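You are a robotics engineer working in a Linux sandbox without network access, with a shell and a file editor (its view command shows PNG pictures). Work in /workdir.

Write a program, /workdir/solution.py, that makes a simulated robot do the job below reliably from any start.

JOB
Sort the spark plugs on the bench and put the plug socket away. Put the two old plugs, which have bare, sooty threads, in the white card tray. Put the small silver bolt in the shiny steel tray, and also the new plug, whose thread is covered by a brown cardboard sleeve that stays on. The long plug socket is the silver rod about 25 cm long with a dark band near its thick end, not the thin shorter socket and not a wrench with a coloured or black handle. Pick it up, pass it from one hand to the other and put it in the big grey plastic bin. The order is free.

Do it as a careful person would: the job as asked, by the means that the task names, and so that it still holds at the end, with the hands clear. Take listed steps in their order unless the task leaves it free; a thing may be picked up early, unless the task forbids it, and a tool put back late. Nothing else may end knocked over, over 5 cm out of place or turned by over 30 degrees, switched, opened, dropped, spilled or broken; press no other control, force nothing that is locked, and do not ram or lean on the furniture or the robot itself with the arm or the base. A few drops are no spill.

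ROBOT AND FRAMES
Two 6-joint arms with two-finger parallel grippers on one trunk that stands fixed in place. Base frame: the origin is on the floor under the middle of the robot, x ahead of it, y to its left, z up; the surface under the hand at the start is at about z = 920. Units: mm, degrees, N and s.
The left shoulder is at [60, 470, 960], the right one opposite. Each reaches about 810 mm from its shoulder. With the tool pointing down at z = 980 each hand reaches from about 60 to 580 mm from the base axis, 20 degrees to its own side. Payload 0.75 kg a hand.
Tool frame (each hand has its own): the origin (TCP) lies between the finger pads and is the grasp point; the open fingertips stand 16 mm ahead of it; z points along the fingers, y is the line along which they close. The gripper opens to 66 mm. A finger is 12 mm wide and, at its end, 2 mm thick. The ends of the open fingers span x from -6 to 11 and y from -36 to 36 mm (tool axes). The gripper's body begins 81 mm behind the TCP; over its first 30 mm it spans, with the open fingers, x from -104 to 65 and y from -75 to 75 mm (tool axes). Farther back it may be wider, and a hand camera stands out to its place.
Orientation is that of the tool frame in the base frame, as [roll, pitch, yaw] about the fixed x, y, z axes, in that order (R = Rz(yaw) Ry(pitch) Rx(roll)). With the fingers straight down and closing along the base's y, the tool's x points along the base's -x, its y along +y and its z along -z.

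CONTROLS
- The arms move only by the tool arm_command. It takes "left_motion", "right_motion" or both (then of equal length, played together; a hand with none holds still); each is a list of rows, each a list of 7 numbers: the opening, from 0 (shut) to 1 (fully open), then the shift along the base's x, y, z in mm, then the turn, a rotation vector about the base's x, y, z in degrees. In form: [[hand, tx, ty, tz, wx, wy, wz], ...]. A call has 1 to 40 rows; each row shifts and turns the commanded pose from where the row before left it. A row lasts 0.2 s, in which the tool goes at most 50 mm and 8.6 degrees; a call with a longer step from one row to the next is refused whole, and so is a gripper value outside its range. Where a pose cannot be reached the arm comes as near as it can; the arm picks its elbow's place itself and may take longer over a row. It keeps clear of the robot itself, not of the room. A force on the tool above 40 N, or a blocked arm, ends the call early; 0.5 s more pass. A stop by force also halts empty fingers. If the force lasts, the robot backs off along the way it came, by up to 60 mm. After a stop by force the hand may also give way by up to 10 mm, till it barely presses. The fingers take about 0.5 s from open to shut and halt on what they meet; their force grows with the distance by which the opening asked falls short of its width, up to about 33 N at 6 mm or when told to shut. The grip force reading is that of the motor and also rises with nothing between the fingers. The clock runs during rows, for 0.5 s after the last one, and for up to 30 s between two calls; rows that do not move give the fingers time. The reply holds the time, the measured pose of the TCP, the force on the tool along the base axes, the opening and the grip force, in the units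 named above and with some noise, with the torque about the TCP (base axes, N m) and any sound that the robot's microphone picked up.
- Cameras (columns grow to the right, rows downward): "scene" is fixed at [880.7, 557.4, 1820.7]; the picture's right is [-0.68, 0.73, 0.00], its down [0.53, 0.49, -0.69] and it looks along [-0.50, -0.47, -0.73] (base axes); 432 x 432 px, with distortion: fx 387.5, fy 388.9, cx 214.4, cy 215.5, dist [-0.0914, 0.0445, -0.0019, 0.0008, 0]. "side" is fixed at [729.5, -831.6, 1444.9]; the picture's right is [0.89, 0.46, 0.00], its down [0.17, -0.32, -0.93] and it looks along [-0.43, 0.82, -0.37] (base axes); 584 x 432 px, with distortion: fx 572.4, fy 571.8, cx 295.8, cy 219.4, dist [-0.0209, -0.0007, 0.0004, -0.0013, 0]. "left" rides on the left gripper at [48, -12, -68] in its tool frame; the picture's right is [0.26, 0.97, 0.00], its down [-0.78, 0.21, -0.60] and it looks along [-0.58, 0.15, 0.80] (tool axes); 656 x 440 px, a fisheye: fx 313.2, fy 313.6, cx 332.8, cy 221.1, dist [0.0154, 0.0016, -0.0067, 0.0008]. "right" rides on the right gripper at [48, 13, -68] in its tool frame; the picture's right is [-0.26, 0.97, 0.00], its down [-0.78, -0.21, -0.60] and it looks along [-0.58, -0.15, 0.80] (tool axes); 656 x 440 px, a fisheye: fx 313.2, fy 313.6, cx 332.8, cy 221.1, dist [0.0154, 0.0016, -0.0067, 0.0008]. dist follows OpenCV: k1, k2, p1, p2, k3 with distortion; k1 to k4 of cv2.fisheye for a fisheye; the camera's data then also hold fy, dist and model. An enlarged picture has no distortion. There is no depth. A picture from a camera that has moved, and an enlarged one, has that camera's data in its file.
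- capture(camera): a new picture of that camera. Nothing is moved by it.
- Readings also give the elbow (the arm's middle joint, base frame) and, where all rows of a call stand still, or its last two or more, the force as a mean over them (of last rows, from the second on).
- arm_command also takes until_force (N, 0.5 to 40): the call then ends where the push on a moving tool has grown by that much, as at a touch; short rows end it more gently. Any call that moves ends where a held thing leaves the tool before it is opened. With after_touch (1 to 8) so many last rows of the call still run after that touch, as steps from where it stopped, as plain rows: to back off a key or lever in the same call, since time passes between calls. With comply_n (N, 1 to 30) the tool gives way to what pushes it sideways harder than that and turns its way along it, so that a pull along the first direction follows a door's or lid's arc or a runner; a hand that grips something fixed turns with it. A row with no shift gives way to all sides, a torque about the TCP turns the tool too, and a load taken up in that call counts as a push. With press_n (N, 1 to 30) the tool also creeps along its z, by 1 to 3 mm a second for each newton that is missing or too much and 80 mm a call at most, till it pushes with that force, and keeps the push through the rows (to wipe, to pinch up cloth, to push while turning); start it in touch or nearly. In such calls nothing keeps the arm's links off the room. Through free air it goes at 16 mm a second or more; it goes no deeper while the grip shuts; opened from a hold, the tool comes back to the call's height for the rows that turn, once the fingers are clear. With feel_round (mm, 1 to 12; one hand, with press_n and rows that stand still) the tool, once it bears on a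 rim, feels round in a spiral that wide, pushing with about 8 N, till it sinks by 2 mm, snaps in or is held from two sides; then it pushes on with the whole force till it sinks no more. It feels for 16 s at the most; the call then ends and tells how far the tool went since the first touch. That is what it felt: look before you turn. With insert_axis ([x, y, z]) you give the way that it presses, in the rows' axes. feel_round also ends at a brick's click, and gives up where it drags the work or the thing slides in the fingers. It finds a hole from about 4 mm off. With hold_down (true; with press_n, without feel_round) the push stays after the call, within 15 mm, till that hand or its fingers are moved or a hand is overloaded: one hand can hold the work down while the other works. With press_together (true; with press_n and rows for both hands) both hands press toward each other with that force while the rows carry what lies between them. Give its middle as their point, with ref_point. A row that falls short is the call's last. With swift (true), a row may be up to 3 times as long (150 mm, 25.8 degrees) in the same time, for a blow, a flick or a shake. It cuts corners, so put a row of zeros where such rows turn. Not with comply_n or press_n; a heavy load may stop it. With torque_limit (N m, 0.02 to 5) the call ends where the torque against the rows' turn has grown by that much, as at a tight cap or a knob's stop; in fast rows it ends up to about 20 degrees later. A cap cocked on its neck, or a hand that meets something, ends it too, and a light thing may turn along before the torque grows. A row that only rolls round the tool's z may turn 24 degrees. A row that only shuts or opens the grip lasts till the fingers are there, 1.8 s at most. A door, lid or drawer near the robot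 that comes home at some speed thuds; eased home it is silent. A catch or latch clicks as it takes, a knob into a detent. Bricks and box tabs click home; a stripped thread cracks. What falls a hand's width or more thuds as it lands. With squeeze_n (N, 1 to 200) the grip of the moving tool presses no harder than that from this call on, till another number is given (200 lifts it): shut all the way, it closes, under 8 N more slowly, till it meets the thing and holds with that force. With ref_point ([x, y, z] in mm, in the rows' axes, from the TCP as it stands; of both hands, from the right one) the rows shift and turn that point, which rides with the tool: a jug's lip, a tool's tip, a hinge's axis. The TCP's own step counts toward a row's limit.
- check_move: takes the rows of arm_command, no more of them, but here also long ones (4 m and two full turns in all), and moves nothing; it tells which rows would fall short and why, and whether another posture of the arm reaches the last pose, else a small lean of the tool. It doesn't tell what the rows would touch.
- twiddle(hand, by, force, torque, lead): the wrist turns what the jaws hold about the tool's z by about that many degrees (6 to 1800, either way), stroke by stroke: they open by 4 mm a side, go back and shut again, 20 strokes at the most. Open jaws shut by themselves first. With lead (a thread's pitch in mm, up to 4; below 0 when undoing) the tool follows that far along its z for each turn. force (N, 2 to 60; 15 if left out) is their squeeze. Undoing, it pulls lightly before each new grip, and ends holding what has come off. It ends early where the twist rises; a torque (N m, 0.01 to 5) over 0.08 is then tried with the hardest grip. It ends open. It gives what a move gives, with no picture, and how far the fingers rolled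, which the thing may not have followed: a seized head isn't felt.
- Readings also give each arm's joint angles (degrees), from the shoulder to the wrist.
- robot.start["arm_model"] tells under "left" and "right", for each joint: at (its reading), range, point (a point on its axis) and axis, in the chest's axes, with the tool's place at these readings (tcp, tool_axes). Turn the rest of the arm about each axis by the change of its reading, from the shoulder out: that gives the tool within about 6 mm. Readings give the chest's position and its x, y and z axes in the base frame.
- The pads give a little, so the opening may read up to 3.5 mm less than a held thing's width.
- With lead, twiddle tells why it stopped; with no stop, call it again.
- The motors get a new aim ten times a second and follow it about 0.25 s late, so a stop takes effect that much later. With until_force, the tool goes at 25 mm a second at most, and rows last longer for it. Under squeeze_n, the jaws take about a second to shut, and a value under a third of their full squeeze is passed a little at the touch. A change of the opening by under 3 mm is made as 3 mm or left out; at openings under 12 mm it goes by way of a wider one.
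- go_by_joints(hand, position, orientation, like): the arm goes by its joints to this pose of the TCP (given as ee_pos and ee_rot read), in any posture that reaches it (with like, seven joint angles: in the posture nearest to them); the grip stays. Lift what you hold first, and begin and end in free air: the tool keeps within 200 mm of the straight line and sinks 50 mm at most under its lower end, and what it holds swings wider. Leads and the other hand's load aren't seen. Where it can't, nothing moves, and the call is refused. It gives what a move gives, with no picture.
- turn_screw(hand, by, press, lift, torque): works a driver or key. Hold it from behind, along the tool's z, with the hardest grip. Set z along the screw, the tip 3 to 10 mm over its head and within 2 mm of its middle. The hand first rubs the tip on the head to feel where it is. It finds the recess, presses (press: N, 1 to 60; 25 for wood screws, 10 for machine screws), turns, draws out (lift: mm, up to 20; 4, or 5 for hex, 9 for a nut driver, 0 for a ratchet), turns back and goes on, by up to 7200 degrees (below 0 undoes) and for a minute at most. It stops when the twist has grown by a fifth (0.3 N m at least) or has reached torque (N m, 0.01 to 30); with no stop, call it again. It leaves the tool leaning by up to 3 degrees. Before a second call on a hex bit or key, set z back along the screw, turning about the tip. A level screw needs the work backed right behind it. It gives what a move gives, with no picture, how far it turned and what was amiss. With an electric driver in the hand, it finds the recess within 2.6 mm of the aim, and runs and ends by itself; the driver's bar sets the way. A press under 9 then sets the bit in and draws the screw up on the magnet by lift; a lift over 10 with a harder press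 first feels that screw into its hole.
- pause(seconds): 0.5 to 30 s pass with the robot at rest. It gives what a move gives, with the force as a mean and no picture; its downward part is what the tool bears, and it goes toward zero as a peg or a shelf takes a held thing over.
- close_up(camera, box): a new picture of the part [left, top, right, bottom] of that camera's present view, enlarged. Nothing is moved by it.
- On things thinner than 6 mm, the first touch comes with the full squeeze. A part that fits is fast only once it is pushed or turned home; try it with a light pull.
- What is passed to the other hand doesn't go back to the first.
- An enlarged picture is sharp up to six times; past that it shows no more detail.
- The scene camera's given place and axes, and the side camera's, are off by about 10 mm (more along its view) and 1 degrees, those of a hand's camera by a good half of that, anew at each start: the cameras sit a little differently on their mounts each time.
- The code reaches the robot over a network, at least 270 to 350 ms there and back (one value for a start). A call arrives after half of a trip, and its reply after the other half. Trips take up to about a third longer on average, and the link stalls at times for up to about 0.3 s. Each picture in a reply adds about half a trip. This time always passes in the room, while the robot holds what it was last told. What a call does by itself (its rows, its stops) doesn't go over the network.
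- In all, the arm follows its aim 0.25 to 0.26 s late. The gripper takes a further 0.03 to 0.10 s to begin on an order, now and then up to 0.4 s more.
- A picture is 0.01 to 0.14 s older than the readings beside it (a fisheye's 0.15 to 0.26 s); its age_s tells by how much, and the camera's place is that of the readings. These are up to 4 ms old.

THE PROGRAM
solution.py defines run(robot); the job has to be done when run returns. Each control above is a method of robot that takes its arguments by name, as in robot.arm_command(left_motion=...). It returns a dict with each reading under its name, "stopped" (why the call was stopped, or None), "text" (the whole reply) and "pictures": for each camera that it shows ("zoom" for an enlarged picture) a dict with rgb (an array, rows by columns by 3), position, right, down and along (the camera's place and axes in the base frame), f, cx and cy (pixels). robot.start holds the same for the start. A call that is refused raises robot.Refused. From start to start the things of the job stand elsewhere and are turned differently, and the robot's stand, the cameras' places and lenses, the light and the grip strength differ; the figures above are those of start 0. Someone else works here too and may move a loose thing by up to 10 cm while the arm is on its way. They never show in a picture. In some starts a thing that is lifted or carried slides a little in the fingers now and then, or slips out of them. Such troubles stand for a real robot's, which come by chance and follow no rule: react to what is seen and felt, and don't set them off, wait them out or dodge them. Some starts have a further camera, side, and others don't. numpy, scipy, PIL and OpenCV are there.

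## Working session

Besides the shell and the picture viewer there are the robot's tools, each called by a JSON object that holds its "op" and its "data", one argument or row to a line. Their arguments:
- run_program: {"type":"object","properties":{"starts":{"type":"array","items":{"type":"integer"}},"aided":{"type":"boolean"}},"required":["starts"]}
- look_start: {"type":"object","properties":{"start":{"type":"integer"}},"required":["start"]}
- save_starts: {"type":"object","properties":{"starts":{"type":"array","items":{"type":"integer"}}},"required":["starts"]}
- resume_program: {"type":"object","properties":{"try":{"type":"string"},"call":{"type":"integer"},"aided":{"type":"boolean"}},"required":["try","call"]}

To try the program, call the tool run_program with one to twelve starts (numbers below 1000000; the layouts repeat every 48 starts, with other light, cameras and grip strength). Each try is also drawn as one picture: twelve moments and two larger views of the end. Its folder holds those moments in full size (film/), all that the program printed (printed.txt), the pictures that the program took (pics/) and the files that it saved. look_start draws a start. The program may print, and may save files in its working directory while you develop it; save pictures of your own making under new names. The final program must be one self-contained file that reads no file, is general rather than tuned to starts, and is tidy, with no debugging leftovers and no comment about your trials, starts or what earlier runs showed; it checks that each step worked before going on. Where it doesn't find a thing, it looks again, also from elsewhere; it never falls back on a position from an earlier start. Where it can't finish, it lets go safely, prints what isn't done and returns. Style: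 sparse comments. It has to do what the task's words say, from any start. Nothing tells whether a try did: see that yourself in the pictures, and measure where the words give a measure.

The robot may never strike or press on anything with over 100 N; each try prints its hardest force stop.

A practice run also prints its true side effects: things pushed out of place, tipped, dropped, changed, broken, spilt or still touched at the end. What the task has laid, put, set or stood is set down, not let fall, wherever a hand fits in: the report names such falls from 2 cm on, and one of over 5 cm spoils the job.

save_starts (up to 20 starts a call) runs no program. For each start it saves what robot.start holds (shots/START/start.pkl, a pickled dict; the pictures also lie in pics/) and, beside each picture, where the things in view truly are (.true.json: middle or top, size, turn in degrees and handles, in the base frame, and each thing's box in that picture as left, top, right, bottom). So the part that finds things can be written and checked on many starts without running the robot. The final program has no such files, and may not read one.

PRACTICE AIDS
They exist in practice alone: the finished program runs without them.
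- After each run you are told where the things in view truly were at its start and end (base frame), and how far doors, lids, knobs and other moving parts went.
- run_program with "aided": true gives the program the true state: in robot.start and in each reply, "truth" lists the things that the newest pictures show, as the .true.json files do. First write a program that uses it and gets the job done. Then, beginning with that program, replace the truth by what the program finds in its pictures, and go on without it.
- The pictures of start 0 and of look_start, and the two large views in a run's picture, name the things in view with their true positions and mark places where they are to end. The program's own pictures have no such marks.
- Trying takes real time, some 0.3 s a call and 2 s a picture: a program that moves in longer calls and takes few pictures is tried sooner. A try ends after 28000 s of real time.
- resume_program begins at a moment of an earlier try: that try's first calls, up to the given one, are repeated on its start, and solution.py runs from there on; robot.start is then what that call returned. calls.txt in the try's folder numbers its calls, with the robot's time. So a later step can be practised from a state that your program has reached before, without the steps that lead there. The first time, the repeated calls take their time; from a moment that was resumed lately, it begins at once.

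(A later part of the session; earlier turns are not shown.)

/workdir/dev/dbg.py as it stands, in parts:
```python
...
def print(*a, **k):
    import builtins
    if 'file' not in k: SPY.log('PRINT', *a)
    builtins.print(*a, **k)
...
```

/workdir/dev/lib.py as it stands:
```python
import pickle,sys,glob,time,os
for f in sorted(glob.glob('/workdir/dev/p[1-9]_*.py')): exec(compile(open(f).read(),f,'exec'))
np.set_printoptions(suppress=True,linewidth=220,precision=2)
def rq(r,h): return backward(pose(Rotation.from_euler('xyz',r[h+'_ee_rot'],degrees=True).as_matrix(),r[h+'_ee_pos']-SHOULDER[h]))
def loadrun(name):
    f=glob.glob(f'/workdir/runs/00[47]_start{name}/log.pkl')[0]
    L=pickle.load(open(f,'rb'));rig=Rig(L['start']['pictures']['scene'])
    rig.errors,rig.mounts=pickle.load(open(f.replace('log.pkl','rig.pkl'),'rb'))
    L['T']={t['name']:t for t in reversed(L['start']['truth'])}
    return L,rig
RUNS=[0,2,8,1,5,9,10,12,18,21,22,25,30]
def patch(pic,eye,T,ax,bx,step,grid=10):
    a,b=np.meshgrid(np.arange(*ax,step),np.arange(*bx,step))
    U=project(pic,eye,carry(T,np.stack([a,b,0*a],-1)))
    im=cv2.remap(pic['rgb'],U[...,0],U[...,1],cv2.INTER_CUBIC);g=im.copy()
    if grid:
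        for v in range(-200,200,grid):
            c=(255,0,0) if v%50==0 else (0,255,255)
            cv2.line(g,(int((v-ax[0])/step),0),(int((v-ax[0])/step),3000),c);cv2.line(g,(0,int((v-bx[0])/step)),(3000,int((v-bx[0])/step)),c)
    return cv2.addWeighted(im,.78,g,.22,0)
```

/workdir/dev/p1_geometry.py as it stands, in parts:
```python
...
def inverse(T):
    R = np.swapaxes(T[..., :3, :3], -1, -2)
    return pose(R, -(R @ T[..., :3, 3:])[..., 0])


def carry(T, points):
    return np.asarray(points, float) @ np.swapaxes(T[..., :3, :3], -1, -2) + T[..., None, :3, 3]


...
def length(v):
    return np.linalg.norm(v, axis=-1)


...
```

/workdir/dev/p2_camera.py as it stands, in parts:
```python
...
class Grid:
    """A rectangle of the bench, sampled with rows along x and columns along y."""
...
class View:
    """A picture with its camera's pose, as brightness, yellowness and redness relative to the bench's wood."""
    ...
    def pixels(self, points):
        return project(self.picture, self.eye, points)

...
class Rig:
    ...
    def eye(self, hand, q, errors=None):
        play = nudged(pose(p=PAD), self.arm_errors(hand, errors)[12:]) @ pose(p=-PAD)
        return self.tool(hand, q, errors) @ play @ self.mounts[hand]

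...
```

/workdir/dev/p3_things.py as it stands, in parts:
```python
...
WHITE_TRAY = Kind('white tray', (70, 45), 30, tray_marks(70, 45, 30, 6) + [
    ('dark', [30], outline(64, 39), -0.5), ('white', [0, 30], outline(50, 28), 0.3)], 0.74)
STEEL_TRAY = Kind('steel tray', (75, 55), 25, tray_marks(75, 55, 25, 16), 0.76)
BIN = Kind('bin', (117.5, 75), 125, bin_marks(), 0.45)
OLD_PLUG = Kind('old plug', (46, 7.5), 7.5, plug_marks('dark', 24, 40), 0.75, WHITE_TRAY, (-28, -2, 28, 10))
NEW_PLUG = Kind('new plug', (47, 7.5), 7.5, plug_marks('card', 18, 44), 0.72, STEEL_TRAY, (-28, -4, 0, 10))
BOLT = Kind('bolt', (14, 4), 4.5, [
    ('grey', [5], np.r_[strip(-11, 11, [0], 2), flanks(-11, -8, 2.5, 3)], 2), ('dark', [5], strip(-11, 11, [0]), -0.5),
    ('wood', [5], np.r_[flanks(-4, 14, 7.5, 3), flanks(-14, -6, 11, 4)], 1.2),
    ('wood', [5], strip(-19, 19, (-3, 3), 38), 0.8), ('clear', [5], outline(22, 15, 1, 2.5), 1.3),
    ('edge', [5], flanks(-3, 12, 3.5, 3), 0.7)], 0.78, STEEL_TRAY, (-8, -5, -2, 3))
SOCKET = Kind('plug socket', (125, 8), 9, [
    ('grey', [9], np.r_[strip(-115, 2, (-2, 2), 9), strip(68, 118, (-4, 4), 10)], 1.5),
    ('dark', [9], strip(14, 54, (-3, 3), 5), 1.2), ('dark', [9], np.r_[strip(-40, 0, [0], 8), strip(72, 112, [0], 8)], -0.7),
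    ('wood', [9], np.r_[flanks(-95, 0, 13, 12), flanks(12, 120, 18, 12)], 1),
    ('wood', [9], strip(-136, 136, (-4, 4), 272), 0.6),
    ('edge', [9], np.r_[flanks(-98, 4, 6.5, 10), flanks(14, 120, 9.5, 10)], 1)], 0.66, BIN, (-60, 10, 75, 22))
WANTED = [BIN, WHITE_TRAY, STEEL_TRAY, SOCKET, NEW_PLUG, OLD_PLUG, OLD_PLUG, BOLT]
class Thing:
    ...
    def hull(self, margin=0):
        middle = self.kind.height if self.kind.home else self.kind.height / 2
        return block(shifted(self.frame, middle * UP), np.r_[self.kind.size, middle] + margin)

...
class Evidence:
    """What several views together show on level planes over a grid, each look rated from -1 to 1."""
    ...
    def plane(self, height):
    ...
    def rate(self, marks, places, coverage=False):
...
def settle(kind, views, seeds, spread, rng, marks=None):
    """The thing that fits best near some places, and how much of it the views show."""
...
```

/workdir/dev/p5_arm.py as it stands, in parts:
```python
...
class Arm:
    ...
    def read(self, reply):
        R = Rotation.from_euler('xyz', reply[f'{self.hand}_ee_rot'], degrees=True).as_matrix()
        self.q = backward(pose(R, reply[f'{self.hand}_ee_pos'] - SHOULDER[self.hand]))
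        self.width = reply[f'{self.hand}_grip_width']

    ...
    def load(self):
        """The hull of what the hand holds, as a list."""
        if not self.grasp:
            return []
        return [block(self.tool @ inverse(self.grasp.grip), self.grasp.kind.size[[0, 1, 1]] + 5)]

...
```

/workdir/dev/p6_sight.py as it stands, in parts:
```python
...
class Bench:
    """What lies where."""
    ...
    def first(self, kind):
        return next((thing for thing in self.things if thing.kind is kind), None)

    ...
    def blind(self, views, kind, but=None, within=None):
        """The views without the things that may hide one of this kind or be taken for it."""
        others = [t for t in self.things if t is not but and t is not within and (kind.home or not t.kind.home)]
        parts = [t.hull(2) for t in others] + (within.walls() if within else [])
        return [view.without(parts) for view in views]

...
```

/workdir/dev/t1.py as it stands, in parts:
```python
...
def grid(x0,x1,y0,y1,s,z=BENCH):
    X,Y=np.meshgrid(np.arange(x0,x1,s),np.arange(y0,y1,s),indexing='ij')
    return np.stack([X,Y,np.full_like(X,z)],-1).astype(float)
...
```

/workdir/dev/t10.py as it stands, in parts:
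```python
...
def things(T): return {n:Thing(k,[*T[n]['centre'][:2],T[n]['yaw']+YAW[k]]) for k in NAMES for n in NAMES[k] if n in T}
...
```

```bash
cd /workdir; grep -v 'fit_mount\|grip .* 66' runs/013_start0/log.txt | cut -c1-220; cat dev/mock.py
```

```text
#15 12s from_hand left fit 0.74 16.1mm 3.8deg  
#17 15s from_hand left fit 0.73 5.0mm 0.4deg  
#21 22s from_hand right fit 0.69 11.6mm 2.8deg  
#23 26s from_hand right fit 0.76 3.9mm 0.6deg  
#24 30s search ['bin[ 432. -225.   84.] err[ 3. -0.] 0.62', 'white tray[558.  65.  95.] err[ 4. -2.] 0.92', 'steel tray[563. 298. 264.] err[ 5. -4.] 0.96', 'plug socket[435. 422.  89.] err[ 6. -3.] 0.82', 'new plug[370. 
#26 50s from_hand right fit 0.76 0.7mm 0.1deg  
#29 58s from_hand left fit 0.62 0.5mm 0.4deg  
#30 58s look_again new plug[373. 249. 359.] err[ 8. -3.] shift 3.0 
#32 64s approach left new plug cost 0.3 [ -3.   1.   0.   0.  -7. -15.   0.   6.  -2.  -3.] miss [-0.2 -0.2 -0.6] (1.1s)
#33 66s grip left 0 pad [369.5 249.1 918.8]
#34 67s check_hold left w 14.8 held err[-8.  3.  2.] slope 90/92 
#36 70s check_hold left w 14.8 held err[-8.  3.  1.] slope 90/92 
#38 76s from_hand left fit 0.66 2.3mm 0.3deg held err[-6.  5.  1.] slope 87/95 
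#39 76s look_again steel tray[564. 299. 265.] err[ 6. -3.] shift 4.9 
#40 80s approach left steel tray cost 0.3 [ -1. -14.  -0.   7.  -2.  -2.] miss [-0.8  1.   0.2] 
#40 80s check_hold left w 14.8 held err[-6.  5.  1.] slope 87/94 
#42 83s grip left 26 pad [550.2 303.7 924. ]
#47 90s from_hand left fit 0.75 1.5mm 0.3deg  
#49 98s from_hand left fit 0.51 0.8mm 0.3deg  
#50 98s look_again bolt[422. 181.  31.] err[ 7. -3.] shift 4.7 
#52 103s approach left bolt cost 0.3 [-5. -6.  0.  0. -0. 16. 92. -1. -8. -9.] miss [-1.7 -0.4  0.2] (1.1s)
#53 105s grip left 0 pad [417.9 178.9 919.8]
#54 107s check_hold left w 10.4 held err[-6.  2.  2.] slope 90/81 
#56 110s check_hold left w 10.4 held err[-6.  2.  3.] slope 90/81 
#58 113s from_hand left fit 0.70 1.3mm 0.2deg held err[-7.  4.  2.] slope 82/88 
#59 113s look_again steel tray[562. 300. 264.] err[ 7. -2.] shift 3.2 
#60 117s approach left steel tray cost 0.2 [ 0. 16. 88. -1. -8. -7.] miss [-1.5  1.5 -1.8] (1.0s)
#60 117s check_hold left w 10.4 held err[-7.  3.  2.] slope 82/88 
#62 120s grip left 22 pad [574.  300.4 924.8]
#67 127s from_hand left fit 0.64 0.6mm 0.1deg  
#70 140s from_hand left fit 0.81 0.3mm 0.5deg  
#71 140s look_again old plug[373. 100. 355.] err[ 8. -1.] shift 1.6 (1.2s)
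#72 144s approach left old plug cost 2.7 [ -3.  35. 180.  -2.   0. -16. 183.  23.   4.  -0.] miss [-1.1  0.5 -1.4] (1.3s)
#74 147s grip left 0 pad [373.2 100.  923.5]
#75 149s check_hold left w 14.4 held err[-7.  3.  0.] slope 90/92 
#77 152s check_hold left w 14.4 held err[-8.  2.  1.] slope 91/91 
#77 152s route bent [-1. -4. -1. -1.  3.  1.] 
#79 161s from_hand left fit 0.74 1.3mm 0.3deg held err[-6.  5.  0.] slope 93/89 
#80 161s look_again white tray[561.  66.  94.] err[ 7. -1.] shift 0.9 (1.1s)
#82 167s approach left white tray cost 1.5 [ -2. -14. 181.  21.   2.  -2.] miss [ 2.3  0.6 -0.9] (2.1s)
#82 167s check_hold left w 14.4 held err[-6.  4.  0.] slope 92/90 
#84 170s grip left 25 pad [578.2  65.2 929.9]
#89 176s from_hand left fit 0.75 0.9mm 0.2deg  
#91 190s from_hand left fit 0.68 0.9mm 0.2deg  
#92 190s look_again old plug[398.  29. 355.] err[13. -2.] shift 7.9 (1.7s)
#94 197s approach left old plug cost 3.9 [   1.  -23.    0.   -1.   12.   11. -152.   -9.  -11.    1.] miss [ 0.6 -1.   1.4] (1.9s)
#96 200s grip left 0 pad [402.3  29.  923.1]
#97 202s check_hold left w 14.4 held err[-14.   3.  -1.] slope 90/92 
#99 205s check_hold left w 14.4 held err[-14.   3.  -1.] slope 90/92 
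#101 210s from_hand left fit 0.75 0.6mm 0.2deg held err[-9. 10. -3.] slope 75/107 
#102 210s look_again white tray[555.  68.  94.] err[ 6. -1.] shift 1.4 (1.0s)
#104 215s approach left white tray cost 3.7 [ 17.  12. 200. -11. -14.  -3.] miss [ 0.3  1.1 -1.8] (1.1s)
#104 215s check_hold left w 14.4 held err[-9.  9. -3.] slope 76/106 
#106 218s grip left 25 pad [542.5  78.  936.2]
#107 220s   truth moved old number 2 spark plug [533.0, 92.0, 938.0] [533.0, 90.0, 931.0] -149.0 tilt 93 hands [535.1, 87.8, 944.3] [244.5, -469.4, 1192.7]
#111 225s from_hand left fit 0.78 0.9mm 0.2deg  
#113 234s from_hand left fit 0.66 0.6mm 0.1deg  
#114 234s look_again plug socket[436. 427.  89.] err[7. 2.] shift 15.1 
#118 242s approach left plug socket cost 1.3 [-15.  -0.   0.   0.] miss [1.  0.2 1.1] (1.5s)
#119 244s grip left 0 pad [436.  412.4 919.6]
#120 246s check_hold left w 11.2 held err[-7. -2.  1.] slope 90/90 
#122 249s check_hold left w 11.2 held err[-7. -2.  1.] slope 90/90 
#122 249s route bent [-1. -7. -4.  1.  5. -2.] 
#124 256s route bent [ 2.  2.  1. -2.  2.  1.] 
#126 263s from_hand right fit 0.52 4.9mm 0.4deg  
#126 263s check_hold left w 11.2 held err[-2.  2.  2.] slope 91/88 
#130 270s grip right 0 pad [ 396.3  147.2 1007.3]
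#131 271s check_hold right w 16.0 held err[-4. -0.  3.] slope 92/87 
#131 271s grip left 50 pad [ 441.8  121.2 1013. ]
#134 282s route bent [ 3. -4. -4. -1.  4.  3.] 
#136 289s from_hand right fit 0.82 0.6mm 0.4deg held err[-5. -2.  1.] slope 72/109 
#137 289s look_again bin[ 436. -226.   84.] err[ 7. -1.] shift 3.8 (1.4s)
#139 295s approach right bin cost 1.9 [12. -1.  0.  2.  2. -0.] miss [-1.3 -2.  -0.4] (2.3s)
#139 295s check_hold right w 15.6 held err[-6. -2.  1.] slope 72/110 
#141 299s grip right 27 pad [ 427.3 -173.   970.5]
#142 301s   truth moved long spark plug socket [417.0, -211.0, 972.0] [413.0, -210.0, 967.0] 173.0 tilt 107 hands [250.2, 469.7, 1196.5] [421.4, -182.1, 984.8]
#146 307s from_hand right fit 0.82 1.3mm 0.4deg  
#157 314s end cpu 59 wall 465
# smoke test only: ideal arms, pictures painted from one logged top view
import sys,os,pickle,glob
s_=int(sys.argv[1]);FLAKY=float(sys.argv[2]) if len(sys.argv)>2 else 0
os.makedirs('/tmp/mock%d'%s_,exist_ok=True);os.chdir('/tmp/mock%d'%s_)
exec(compile(open('/workdir/solution.py').read(),'solution.py','exec'))
L=pickle.load(open(glob.glob(f'/workdir/runs/00[47]_start{s_}/log.pkl')[0],'rb'));big=stitch(L['tiles']);st=L['start'];eye0=stated_pose(st['pictures']['scene']);rig0=Rig(st['pictures']['scene'])
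class Robot:
    class Refused(Exception): pass
    def __init__(s):
        s.start=st;s.T={h:pose(Rotation.from_euler('xyz',st[h+'_ee_rot'],degrees=True).as_matrix(),st[h+'_ee_pos']) for h in SIDE};s.w={h:66 for h in SIDE};s.t=0;s.rng=np.random.default_rng(1)
    def reply(s,**p):
        r={'time':s.t,'stopped':None,'text':'','pictures':p}
        for h in SIDE: r.update({h+'_ee_pos':s.T[h][:3,3].tolist(),h+'_ee_rot':Rotation.from_matrix(s.T[h][:3,:3]).as_euler('xyz',degrees=True).tolist(),h+'_grip_width':s.w[h],h+'_ft_force':[0,0,0]})
        return r
    def arm_command(s,**k):
        for h in SIDE:
            rows=k.get(h+'_motion',[]);assert len(rows)<=40
            for r in rows:
                assert length(r[1:4])<=50 and length(r[4:])<=8.6 and 0<=r[0]<=1
                s.T[h]=nudged(s.T[h],np.array(r[1:]));s.w[h]=max(66*r[0],12);s.t+=.2
        r=s.reply()
        if s.rng.random()<FLAKY: r['stopped']='force'
        return r
    def close_up(s,camera,box):
        c=st['pictures']['scene'];k=432/(box[2]-box[0]);assert min(box)>=0 and max(box)<=432
        f=c['f']*k;cx=(c['cx']-box[0])*k;cy=(c['cy']-box[1])*k;g=f/big['f']
        return s.reply(zoom=dict(rgb=cv2.warpAffine(big['rgb'],np.array([[g,0,cx-g*big['cx']],[0,g,cy-g*big['cy']]]),(432,432)),f=f,cx=cx,cy=cy))
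    def capture(s,camera):
        p=dict(st['pictures'][camera]);e=s.T[camera]@rig0.mounts[camera];v,u=np.indices((440,656));x=(u-p['cx'])/p['f'];y=(v-p['cy'])/p['fy'];r=np.hypot(x,y)+1e-9;t=r/(1+.0154*r*r)
        d=np.stack([x/r*np.sin(t),y/r*np.sin(t),np.cos(t)],-1)@e[:3,:3].T;P=e[:3,3]+d*((BENCH-e[2,3])/np.minimum(d[...,2:],-.01))
        p['rgb']=cv2.remap(big['rgb'],project(big,eye0,P),None,cv2.INTER_LINEAR);return s.reply(**{camera:p})
Rig.fit_mount=lambda *a:1
run(Robot())
```

```bash
cd /workdir/dev; cat > vw.py <<'E'
exec(open('lib.py').read())
KINDS={k.name:k for k in WANTED}
NAMES={OLD_PLUG:['old number 1 spark plug','old number 2 spark plug'],NEW_PLUG:['new spark plug'],BOLT:['coil bolt'],SOCKET:['long spark plug socket'],WHITE_TRAY:['white card tray'],STEEL_TRAY:['steel parts tray'],BIN:['parts bin']}
YAW={OLD_PLUG:90,NEW_PLUG:87,BOLT:90,SOCKET:90,WHITE_TRAY:0,STEEL_TRAY:0,BIN:-90}
def lv(path):
    d=pickle.load(open(glob.glob(path)[0] if '*' in path else path,'rb'));p=d['pic'];p['rgb']=cv2.imdecode(p['rgb'],1)
    seen=cv2.imdecode(d['seen'],0);p['covered']=seen>0;v=View(p,d['eye']);d['view']=v
    b=Bench(np.random.default_rng(0))
    for n,pl,w in d['things']: b.things.append(Thing(KINDS[n],pl))
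    for t,(n,pl,w) in zip(b.things,d['things']): t.within=b.first(KINDS[w]) if w else None
    d['bench']=b
    return d
def save(name,ims,cols=2):
    h=max(i.shape[0] for i in ims);w=max(i.shape[1] for i in ims)
    ims=[np.pad(i,((0,h-i.shape[0]),(0,w-i.shape[1]),(0,0))) for i in ims]
    while len(ims)%cols: ims.append(ims[0]*0)
    cv2.imwrite(name,np.vstack([np.hstack(ims[i:i+cols]) for i in range(0,len(ims),cols)])[...,::-1])
def marked(d):
    v=d['view'];im=v.picture['rgb'].copy();im[v.seen==0]=im[v.seen==0]//2+np.uint8([0,0,60])
    for t in d['bench'].things:
        cv2.polylines(im,[cv2.convexHull(v.pixels(t.hull()).astype(np.int32))],True,(0,255,0),1)
    return im
if __name__=='__main__' and len(sys.argv)>2:
    save('/tmp/v.png',[marked(lv(f'/workdir/runs/{sys.argv[1]}/v{int(n):03d}_*.pkl')) for n in sys.argv[2:]])
E
python3 vw.py 013_start22 69 70 67 46
```

```text
(no output)
```

View /tmp/v.png

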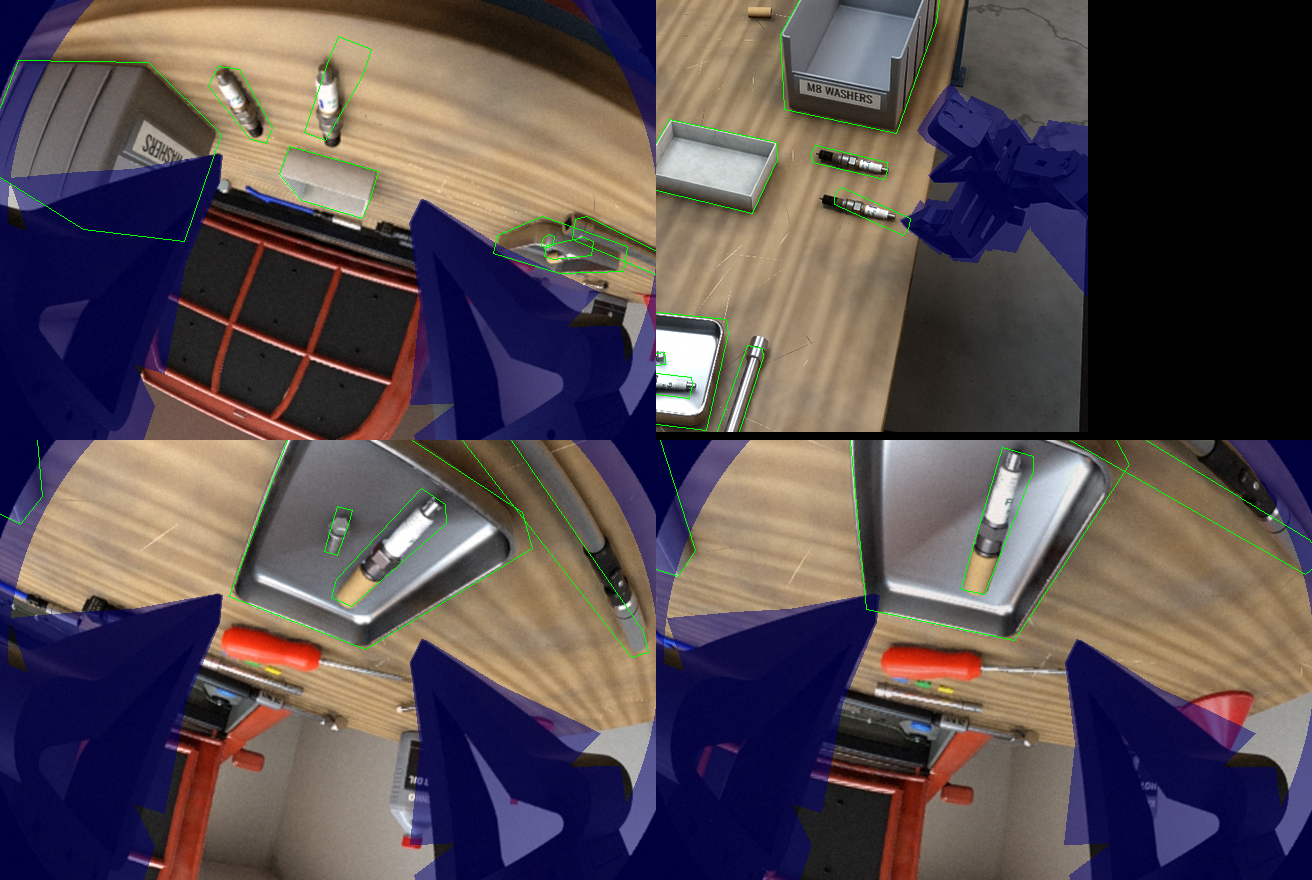

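View /workdir/runs/013_start0/film.png

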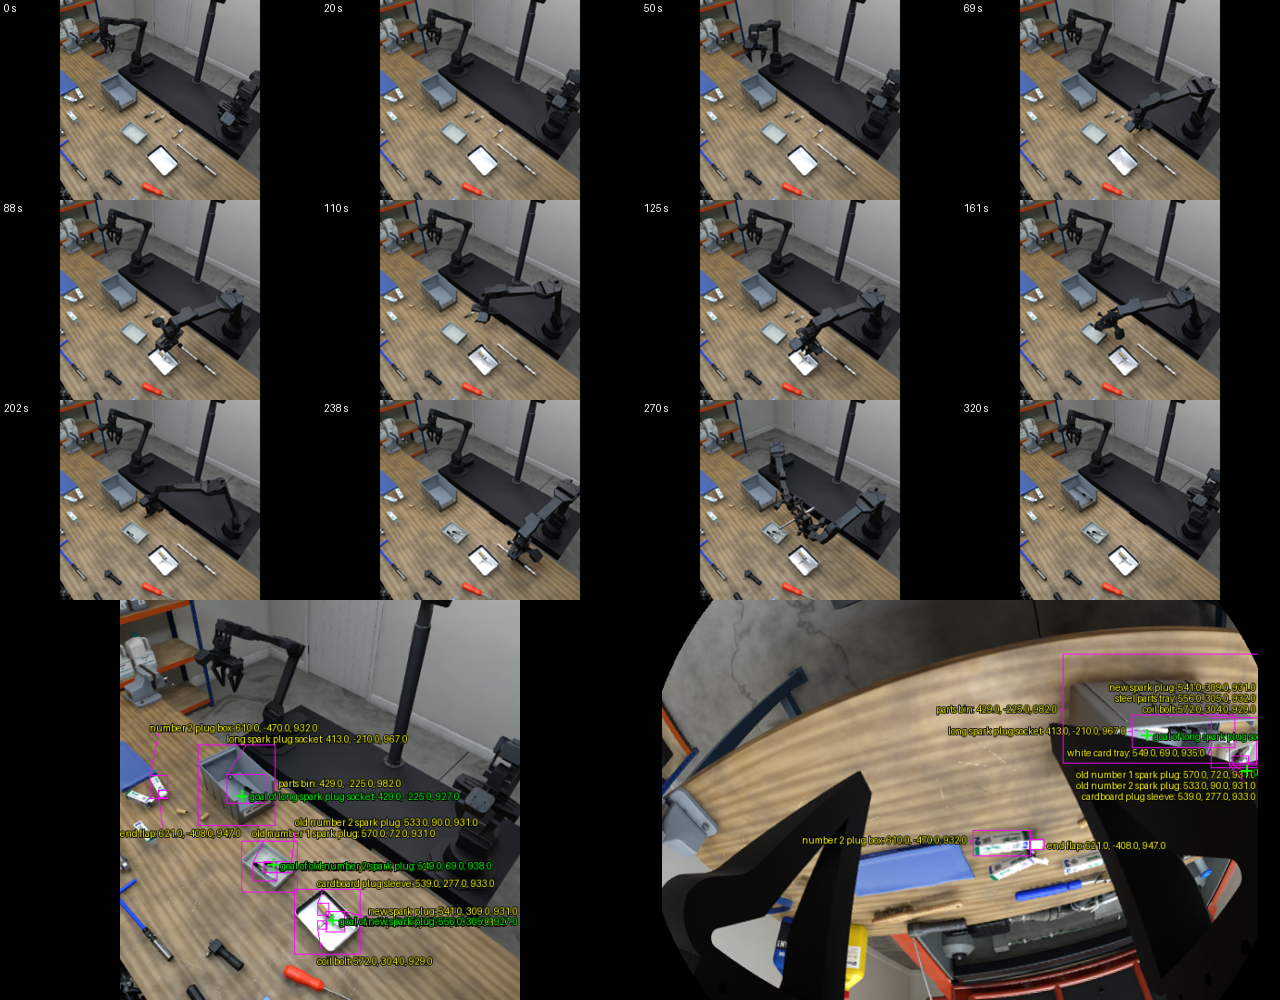

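```bash
cd /workdir/dev; export OMP_NUM_THREADS=1 OPENBLAS_NUM_THREADS=1; cat > t20.py <<'E'
exec(open('vw.py').read().split("if __name__")[0])
rng=np.random.default_rng(0)
for f in sorted(glob.glob('/workdir/runs/013_start22/v*.pkl'))[5:]:
    d=lv(f);b=d['bench'];o=[]
    for t in b.things:
        if t.kind is OLD_PLUG:
            tr=min((d['T'][n] for n in NAMES[OLD_PLUG]),key=lambda x:length(t.place[:2]-x['centre'][:2]))
            s,sh=settle(OLD_PLUG,b.blind([d['view']],OLD_PLUG,t),[[tr['centre'][0]+5,tr['centre'][1]+6,tr['yaw']+90]],4,rng)
            o.append('%s -> %s %.2f shown %.2f'%(t.place.round(),s.place.round(),s.score,sh))
    print(f[-14:],*o,sep=' | ')
print([d['T'][n] for n in NAMES[OLD_PLUG]])
E
python3 t20.py
```

```text
v024_right.pkl | [471.   7. 355.] -> [471.   9.   1.] 0.59 shown 0.45 | [491. -62. 355.] -> [489. -50.  15.] 0.23 shown 0.16
/v027_left.pkl | [471.   7. 355.] -> [478.   2.  -8.] 0.66 shown 0.93 | [491. -62. 355.] -> [490. -51. -21.] 0.78 shown 0.63
v028_scene.pkl | [471.   7. 355.] -> [475.  10.  -1.] 0.21 shown 0.18 | [491. -62. 355.] -> [493. -85.   9.] 0.25 shown 0.20
/v036_left.pkl | [450.   8. 162.] -> [470.   7.   0.] 0.00 shown 0.00 | [491. -62. 355.] -> [490. -63.   0.] 0.00 shown 0.00
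v037_scene.pkl | [450.   8. 162.] -> [467. -19. -12.] 0.08 shown 0.08 | [491. -62. 355.] -> [491. -65.  -5.] 0.83 shown 0.89
/v046_left.pkl | [450.   8. 162.] -> [470.   7.   0.] 0.00 shown 0.00 | [491. -62. 355.] -> [490. -63.   0.] 0.00 shown 0.00
/v048_left.pkl | [450.   8. 162.] -> [479.  22. -17.] 0.15 shown 0.11 | [491. -62. 355.] -> [490. -63.   0.] 0.00 shown 0.00
v049_scene.pkl | [450.   8. 162.] -> [470.   2.   1.] 0.73 shown 0.55 | [491. -62. 355.] -> [492. -46.  35.] 0.11 shown 0.09
/v057_left.pkl | [450.   8. 162.] -> [470.   7.   0.] 0.00 shown 0.00 | [491. -62. 355.] -> [490. -63.   0.] 0.00 shown 0.00
v058_scene.pkl | [450.   8. 162.] -> [470.   7.   0.] 0.00 shown 0.00 | [491. -62. 355.] -> [478. -78. -26.] 0.09 shown 0.09
/v067_left.pkl | [450.   8. 162.] -> [470.   7.   0.] 0.00 shown 0.00 | [491. -62. 355.] -> [490. -63.   0.] 0.00 shown 0.00
/v069_left.pkl | [450.   8. 162.] -> [476.   5.  -3.] 0.56 shown 1.00 | [491. -62. 355.] -> [491. -65.  -2.] 0.54 shown 0.85
v070_scene.pkl | [450.   8. 162.] -> [470.   4.  -4.] 0.83 shown 1.00 | [491. -62. 355.] -> [491. -65.  -5.] 0.84 shown 1.00
[{'name': 'old number 1 spark plug', 'centre': [465.0, 1.0, 927.0], 'size': [16.0, 15.0, 92.0], 'yaw': -90.0, 'tilt': 92, 'foot_top_z': [914.0, 940.0]}, {'name': 'old number 2 spark plug', 'centre': [485.0, -69.0, 927.0], 'size': [16.0, 15.0, 92.0], 'yaw': -90.0, 'tilt': 92, 'foot_top_z': [914.0, 940.0]}]
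```

```bash
cd /workdir/dev; export OMP_NUM_THREADS=1 OPENBLAS_NUM_THREADS=1; cat > t21.py <<'E'
exec(open('vw.py').read().split("if __name__")[0])
rng=np.random.default_rng(0)
ims=[]
for run,n,name,k in [('013_start22',69,'old number 1 spark plug',OLD_PLUG),('013_start22',69,'old number 2 spark plug',OLD_PLUG),('013_start22',70,'old number 1 spark plug',OLD_PLUG),('013_start22',27,'old number 1 spark plug',OLD_PLUG),('013_start0',70,'old number 1 spark plug',OLD_PLUG),('013_start0',91,'old number 2 spark plug',OLD_PLUG),('013_start22',27,'new spark plug',NEW_PLUG),('013_start0',29,'new spark plug',NEW_PLUG)]:
    d=lv(f'/workdir/runs/{run}/v{n:03d}_*.pkl');v=d['view'];tr=d['T'][name]
    s,sh=settle(k,[v],[[tr['centre'][0]+5,tr['centre'][1]+(6 if '22' in run else -2),tr['yaw']+YAW[k]]],4,rng)
    row=[patch(v.picture,v.eye,s.axis,(-70,70),(-25,25),.4)]
    ev=Evidence([v],Grid(s.place[:2]-90,s.place[:2]+90,.8),k.coarsest)
    a,b=np.meshgrid(np.arange(-70,70,.4),np.arange(-25,25,.4));P=carry(s.frame,np.stack([a,b,0*a],-1))[...,:2]
    pl=ev.plane(7);L={n:((ev.grid.read(pl[n],P)+1)*127).astype(np.uint8) for n in ('wood','white','dark','card')}
    row+=[np.dstack([L['wood'],L['white'],L['dark']]),np.dstack([L['card']]*3)]
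    print(n,'%.2f'%s.score,[(m[0],round(float(ev.rate([m],s.place[None])[0]),2)) for m in k.marks], 'ray',(carry(inverse(s.axis),[v.eye[:3,3]])[0]).round())
    ims+=row
save('/tmp/v.png',ims,3)
E
python3 t21.py
```

```text
69 0.58 [('white', 0.49), ('wood', 0.91), ('wood', 1.0), ('dark', -0.05), ('dark', 1.0), ('dark', 1.0), ('wood', 0.97), ('wood', 0.68), ('edge', 0.58)] ray [-187.   25.   77.]
69 0.54 [('white', 0.98), ('wood', -0.06), ('wood', 0.82), ('dark', 0.04), ('dark', 0.67), ('dark', 1.0), ('wood', 0.81), ('wood', 0.5), ('edge', 0.42)] ray [-195.  111.   77.]
70 0.83 [('white', 0.91), ('wood', 0.76), ('wood', 0.95), ('dark', 0.81), ('dark', 0.99), ('dark', 1.0), ('wood', 0.83), ('wood', 0.97), ('edge', 0.56)] ray [-184.  681.  835.]
27 0.65 [('white', 0.68), ('wood', 0.94), ('wood', 0.35), ('dark', 0.39), ('dark', 1.0), ('dark', 1.0), ('wood', 0.52), ('wood', 0.5), ('edge', 0.4)] ray [-149.  133.  114.]
70 0.83 [('white', 0.64), ('wood', 0.96), ('wood', 0.95), ('dark', 0.87), ('dark', 1.0), ('dark', 1.0), ('wood', 0.81), ('wood', 1.0), ('edge', 0.49)] ray [-33.  17. 159.]
91 0.84 [('white', 0.64), ('wood', 1.0), ('wood', 1.0), ('dark', 0.81), ('dark', 1.0), ('dark', 1.0), ('wood', 1.0), ('wood', 0.93), ('edge', 0.52)] ray [-121.   -6.  115.]
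27 0.76 [('white', 0.98), ('wood', 0.93), ('wood', 1.0), ('card', 0.43), ('card', 0.99), ('card', 1.0), ('wood', 1.0), ('wood', 0.9), ('edge', 0.43)] ray [-125.  -14.  114.]
29 0.95 [('white', 1.0), ('wood', 1.0), ('wood', 0.98), ('card', 1.0), ('card', 1.0), ('card', 1.0), ('wood', 0.97), ('wood', 1.0), ('edge', 0.63)] ray [-51. -13. 159.]
```

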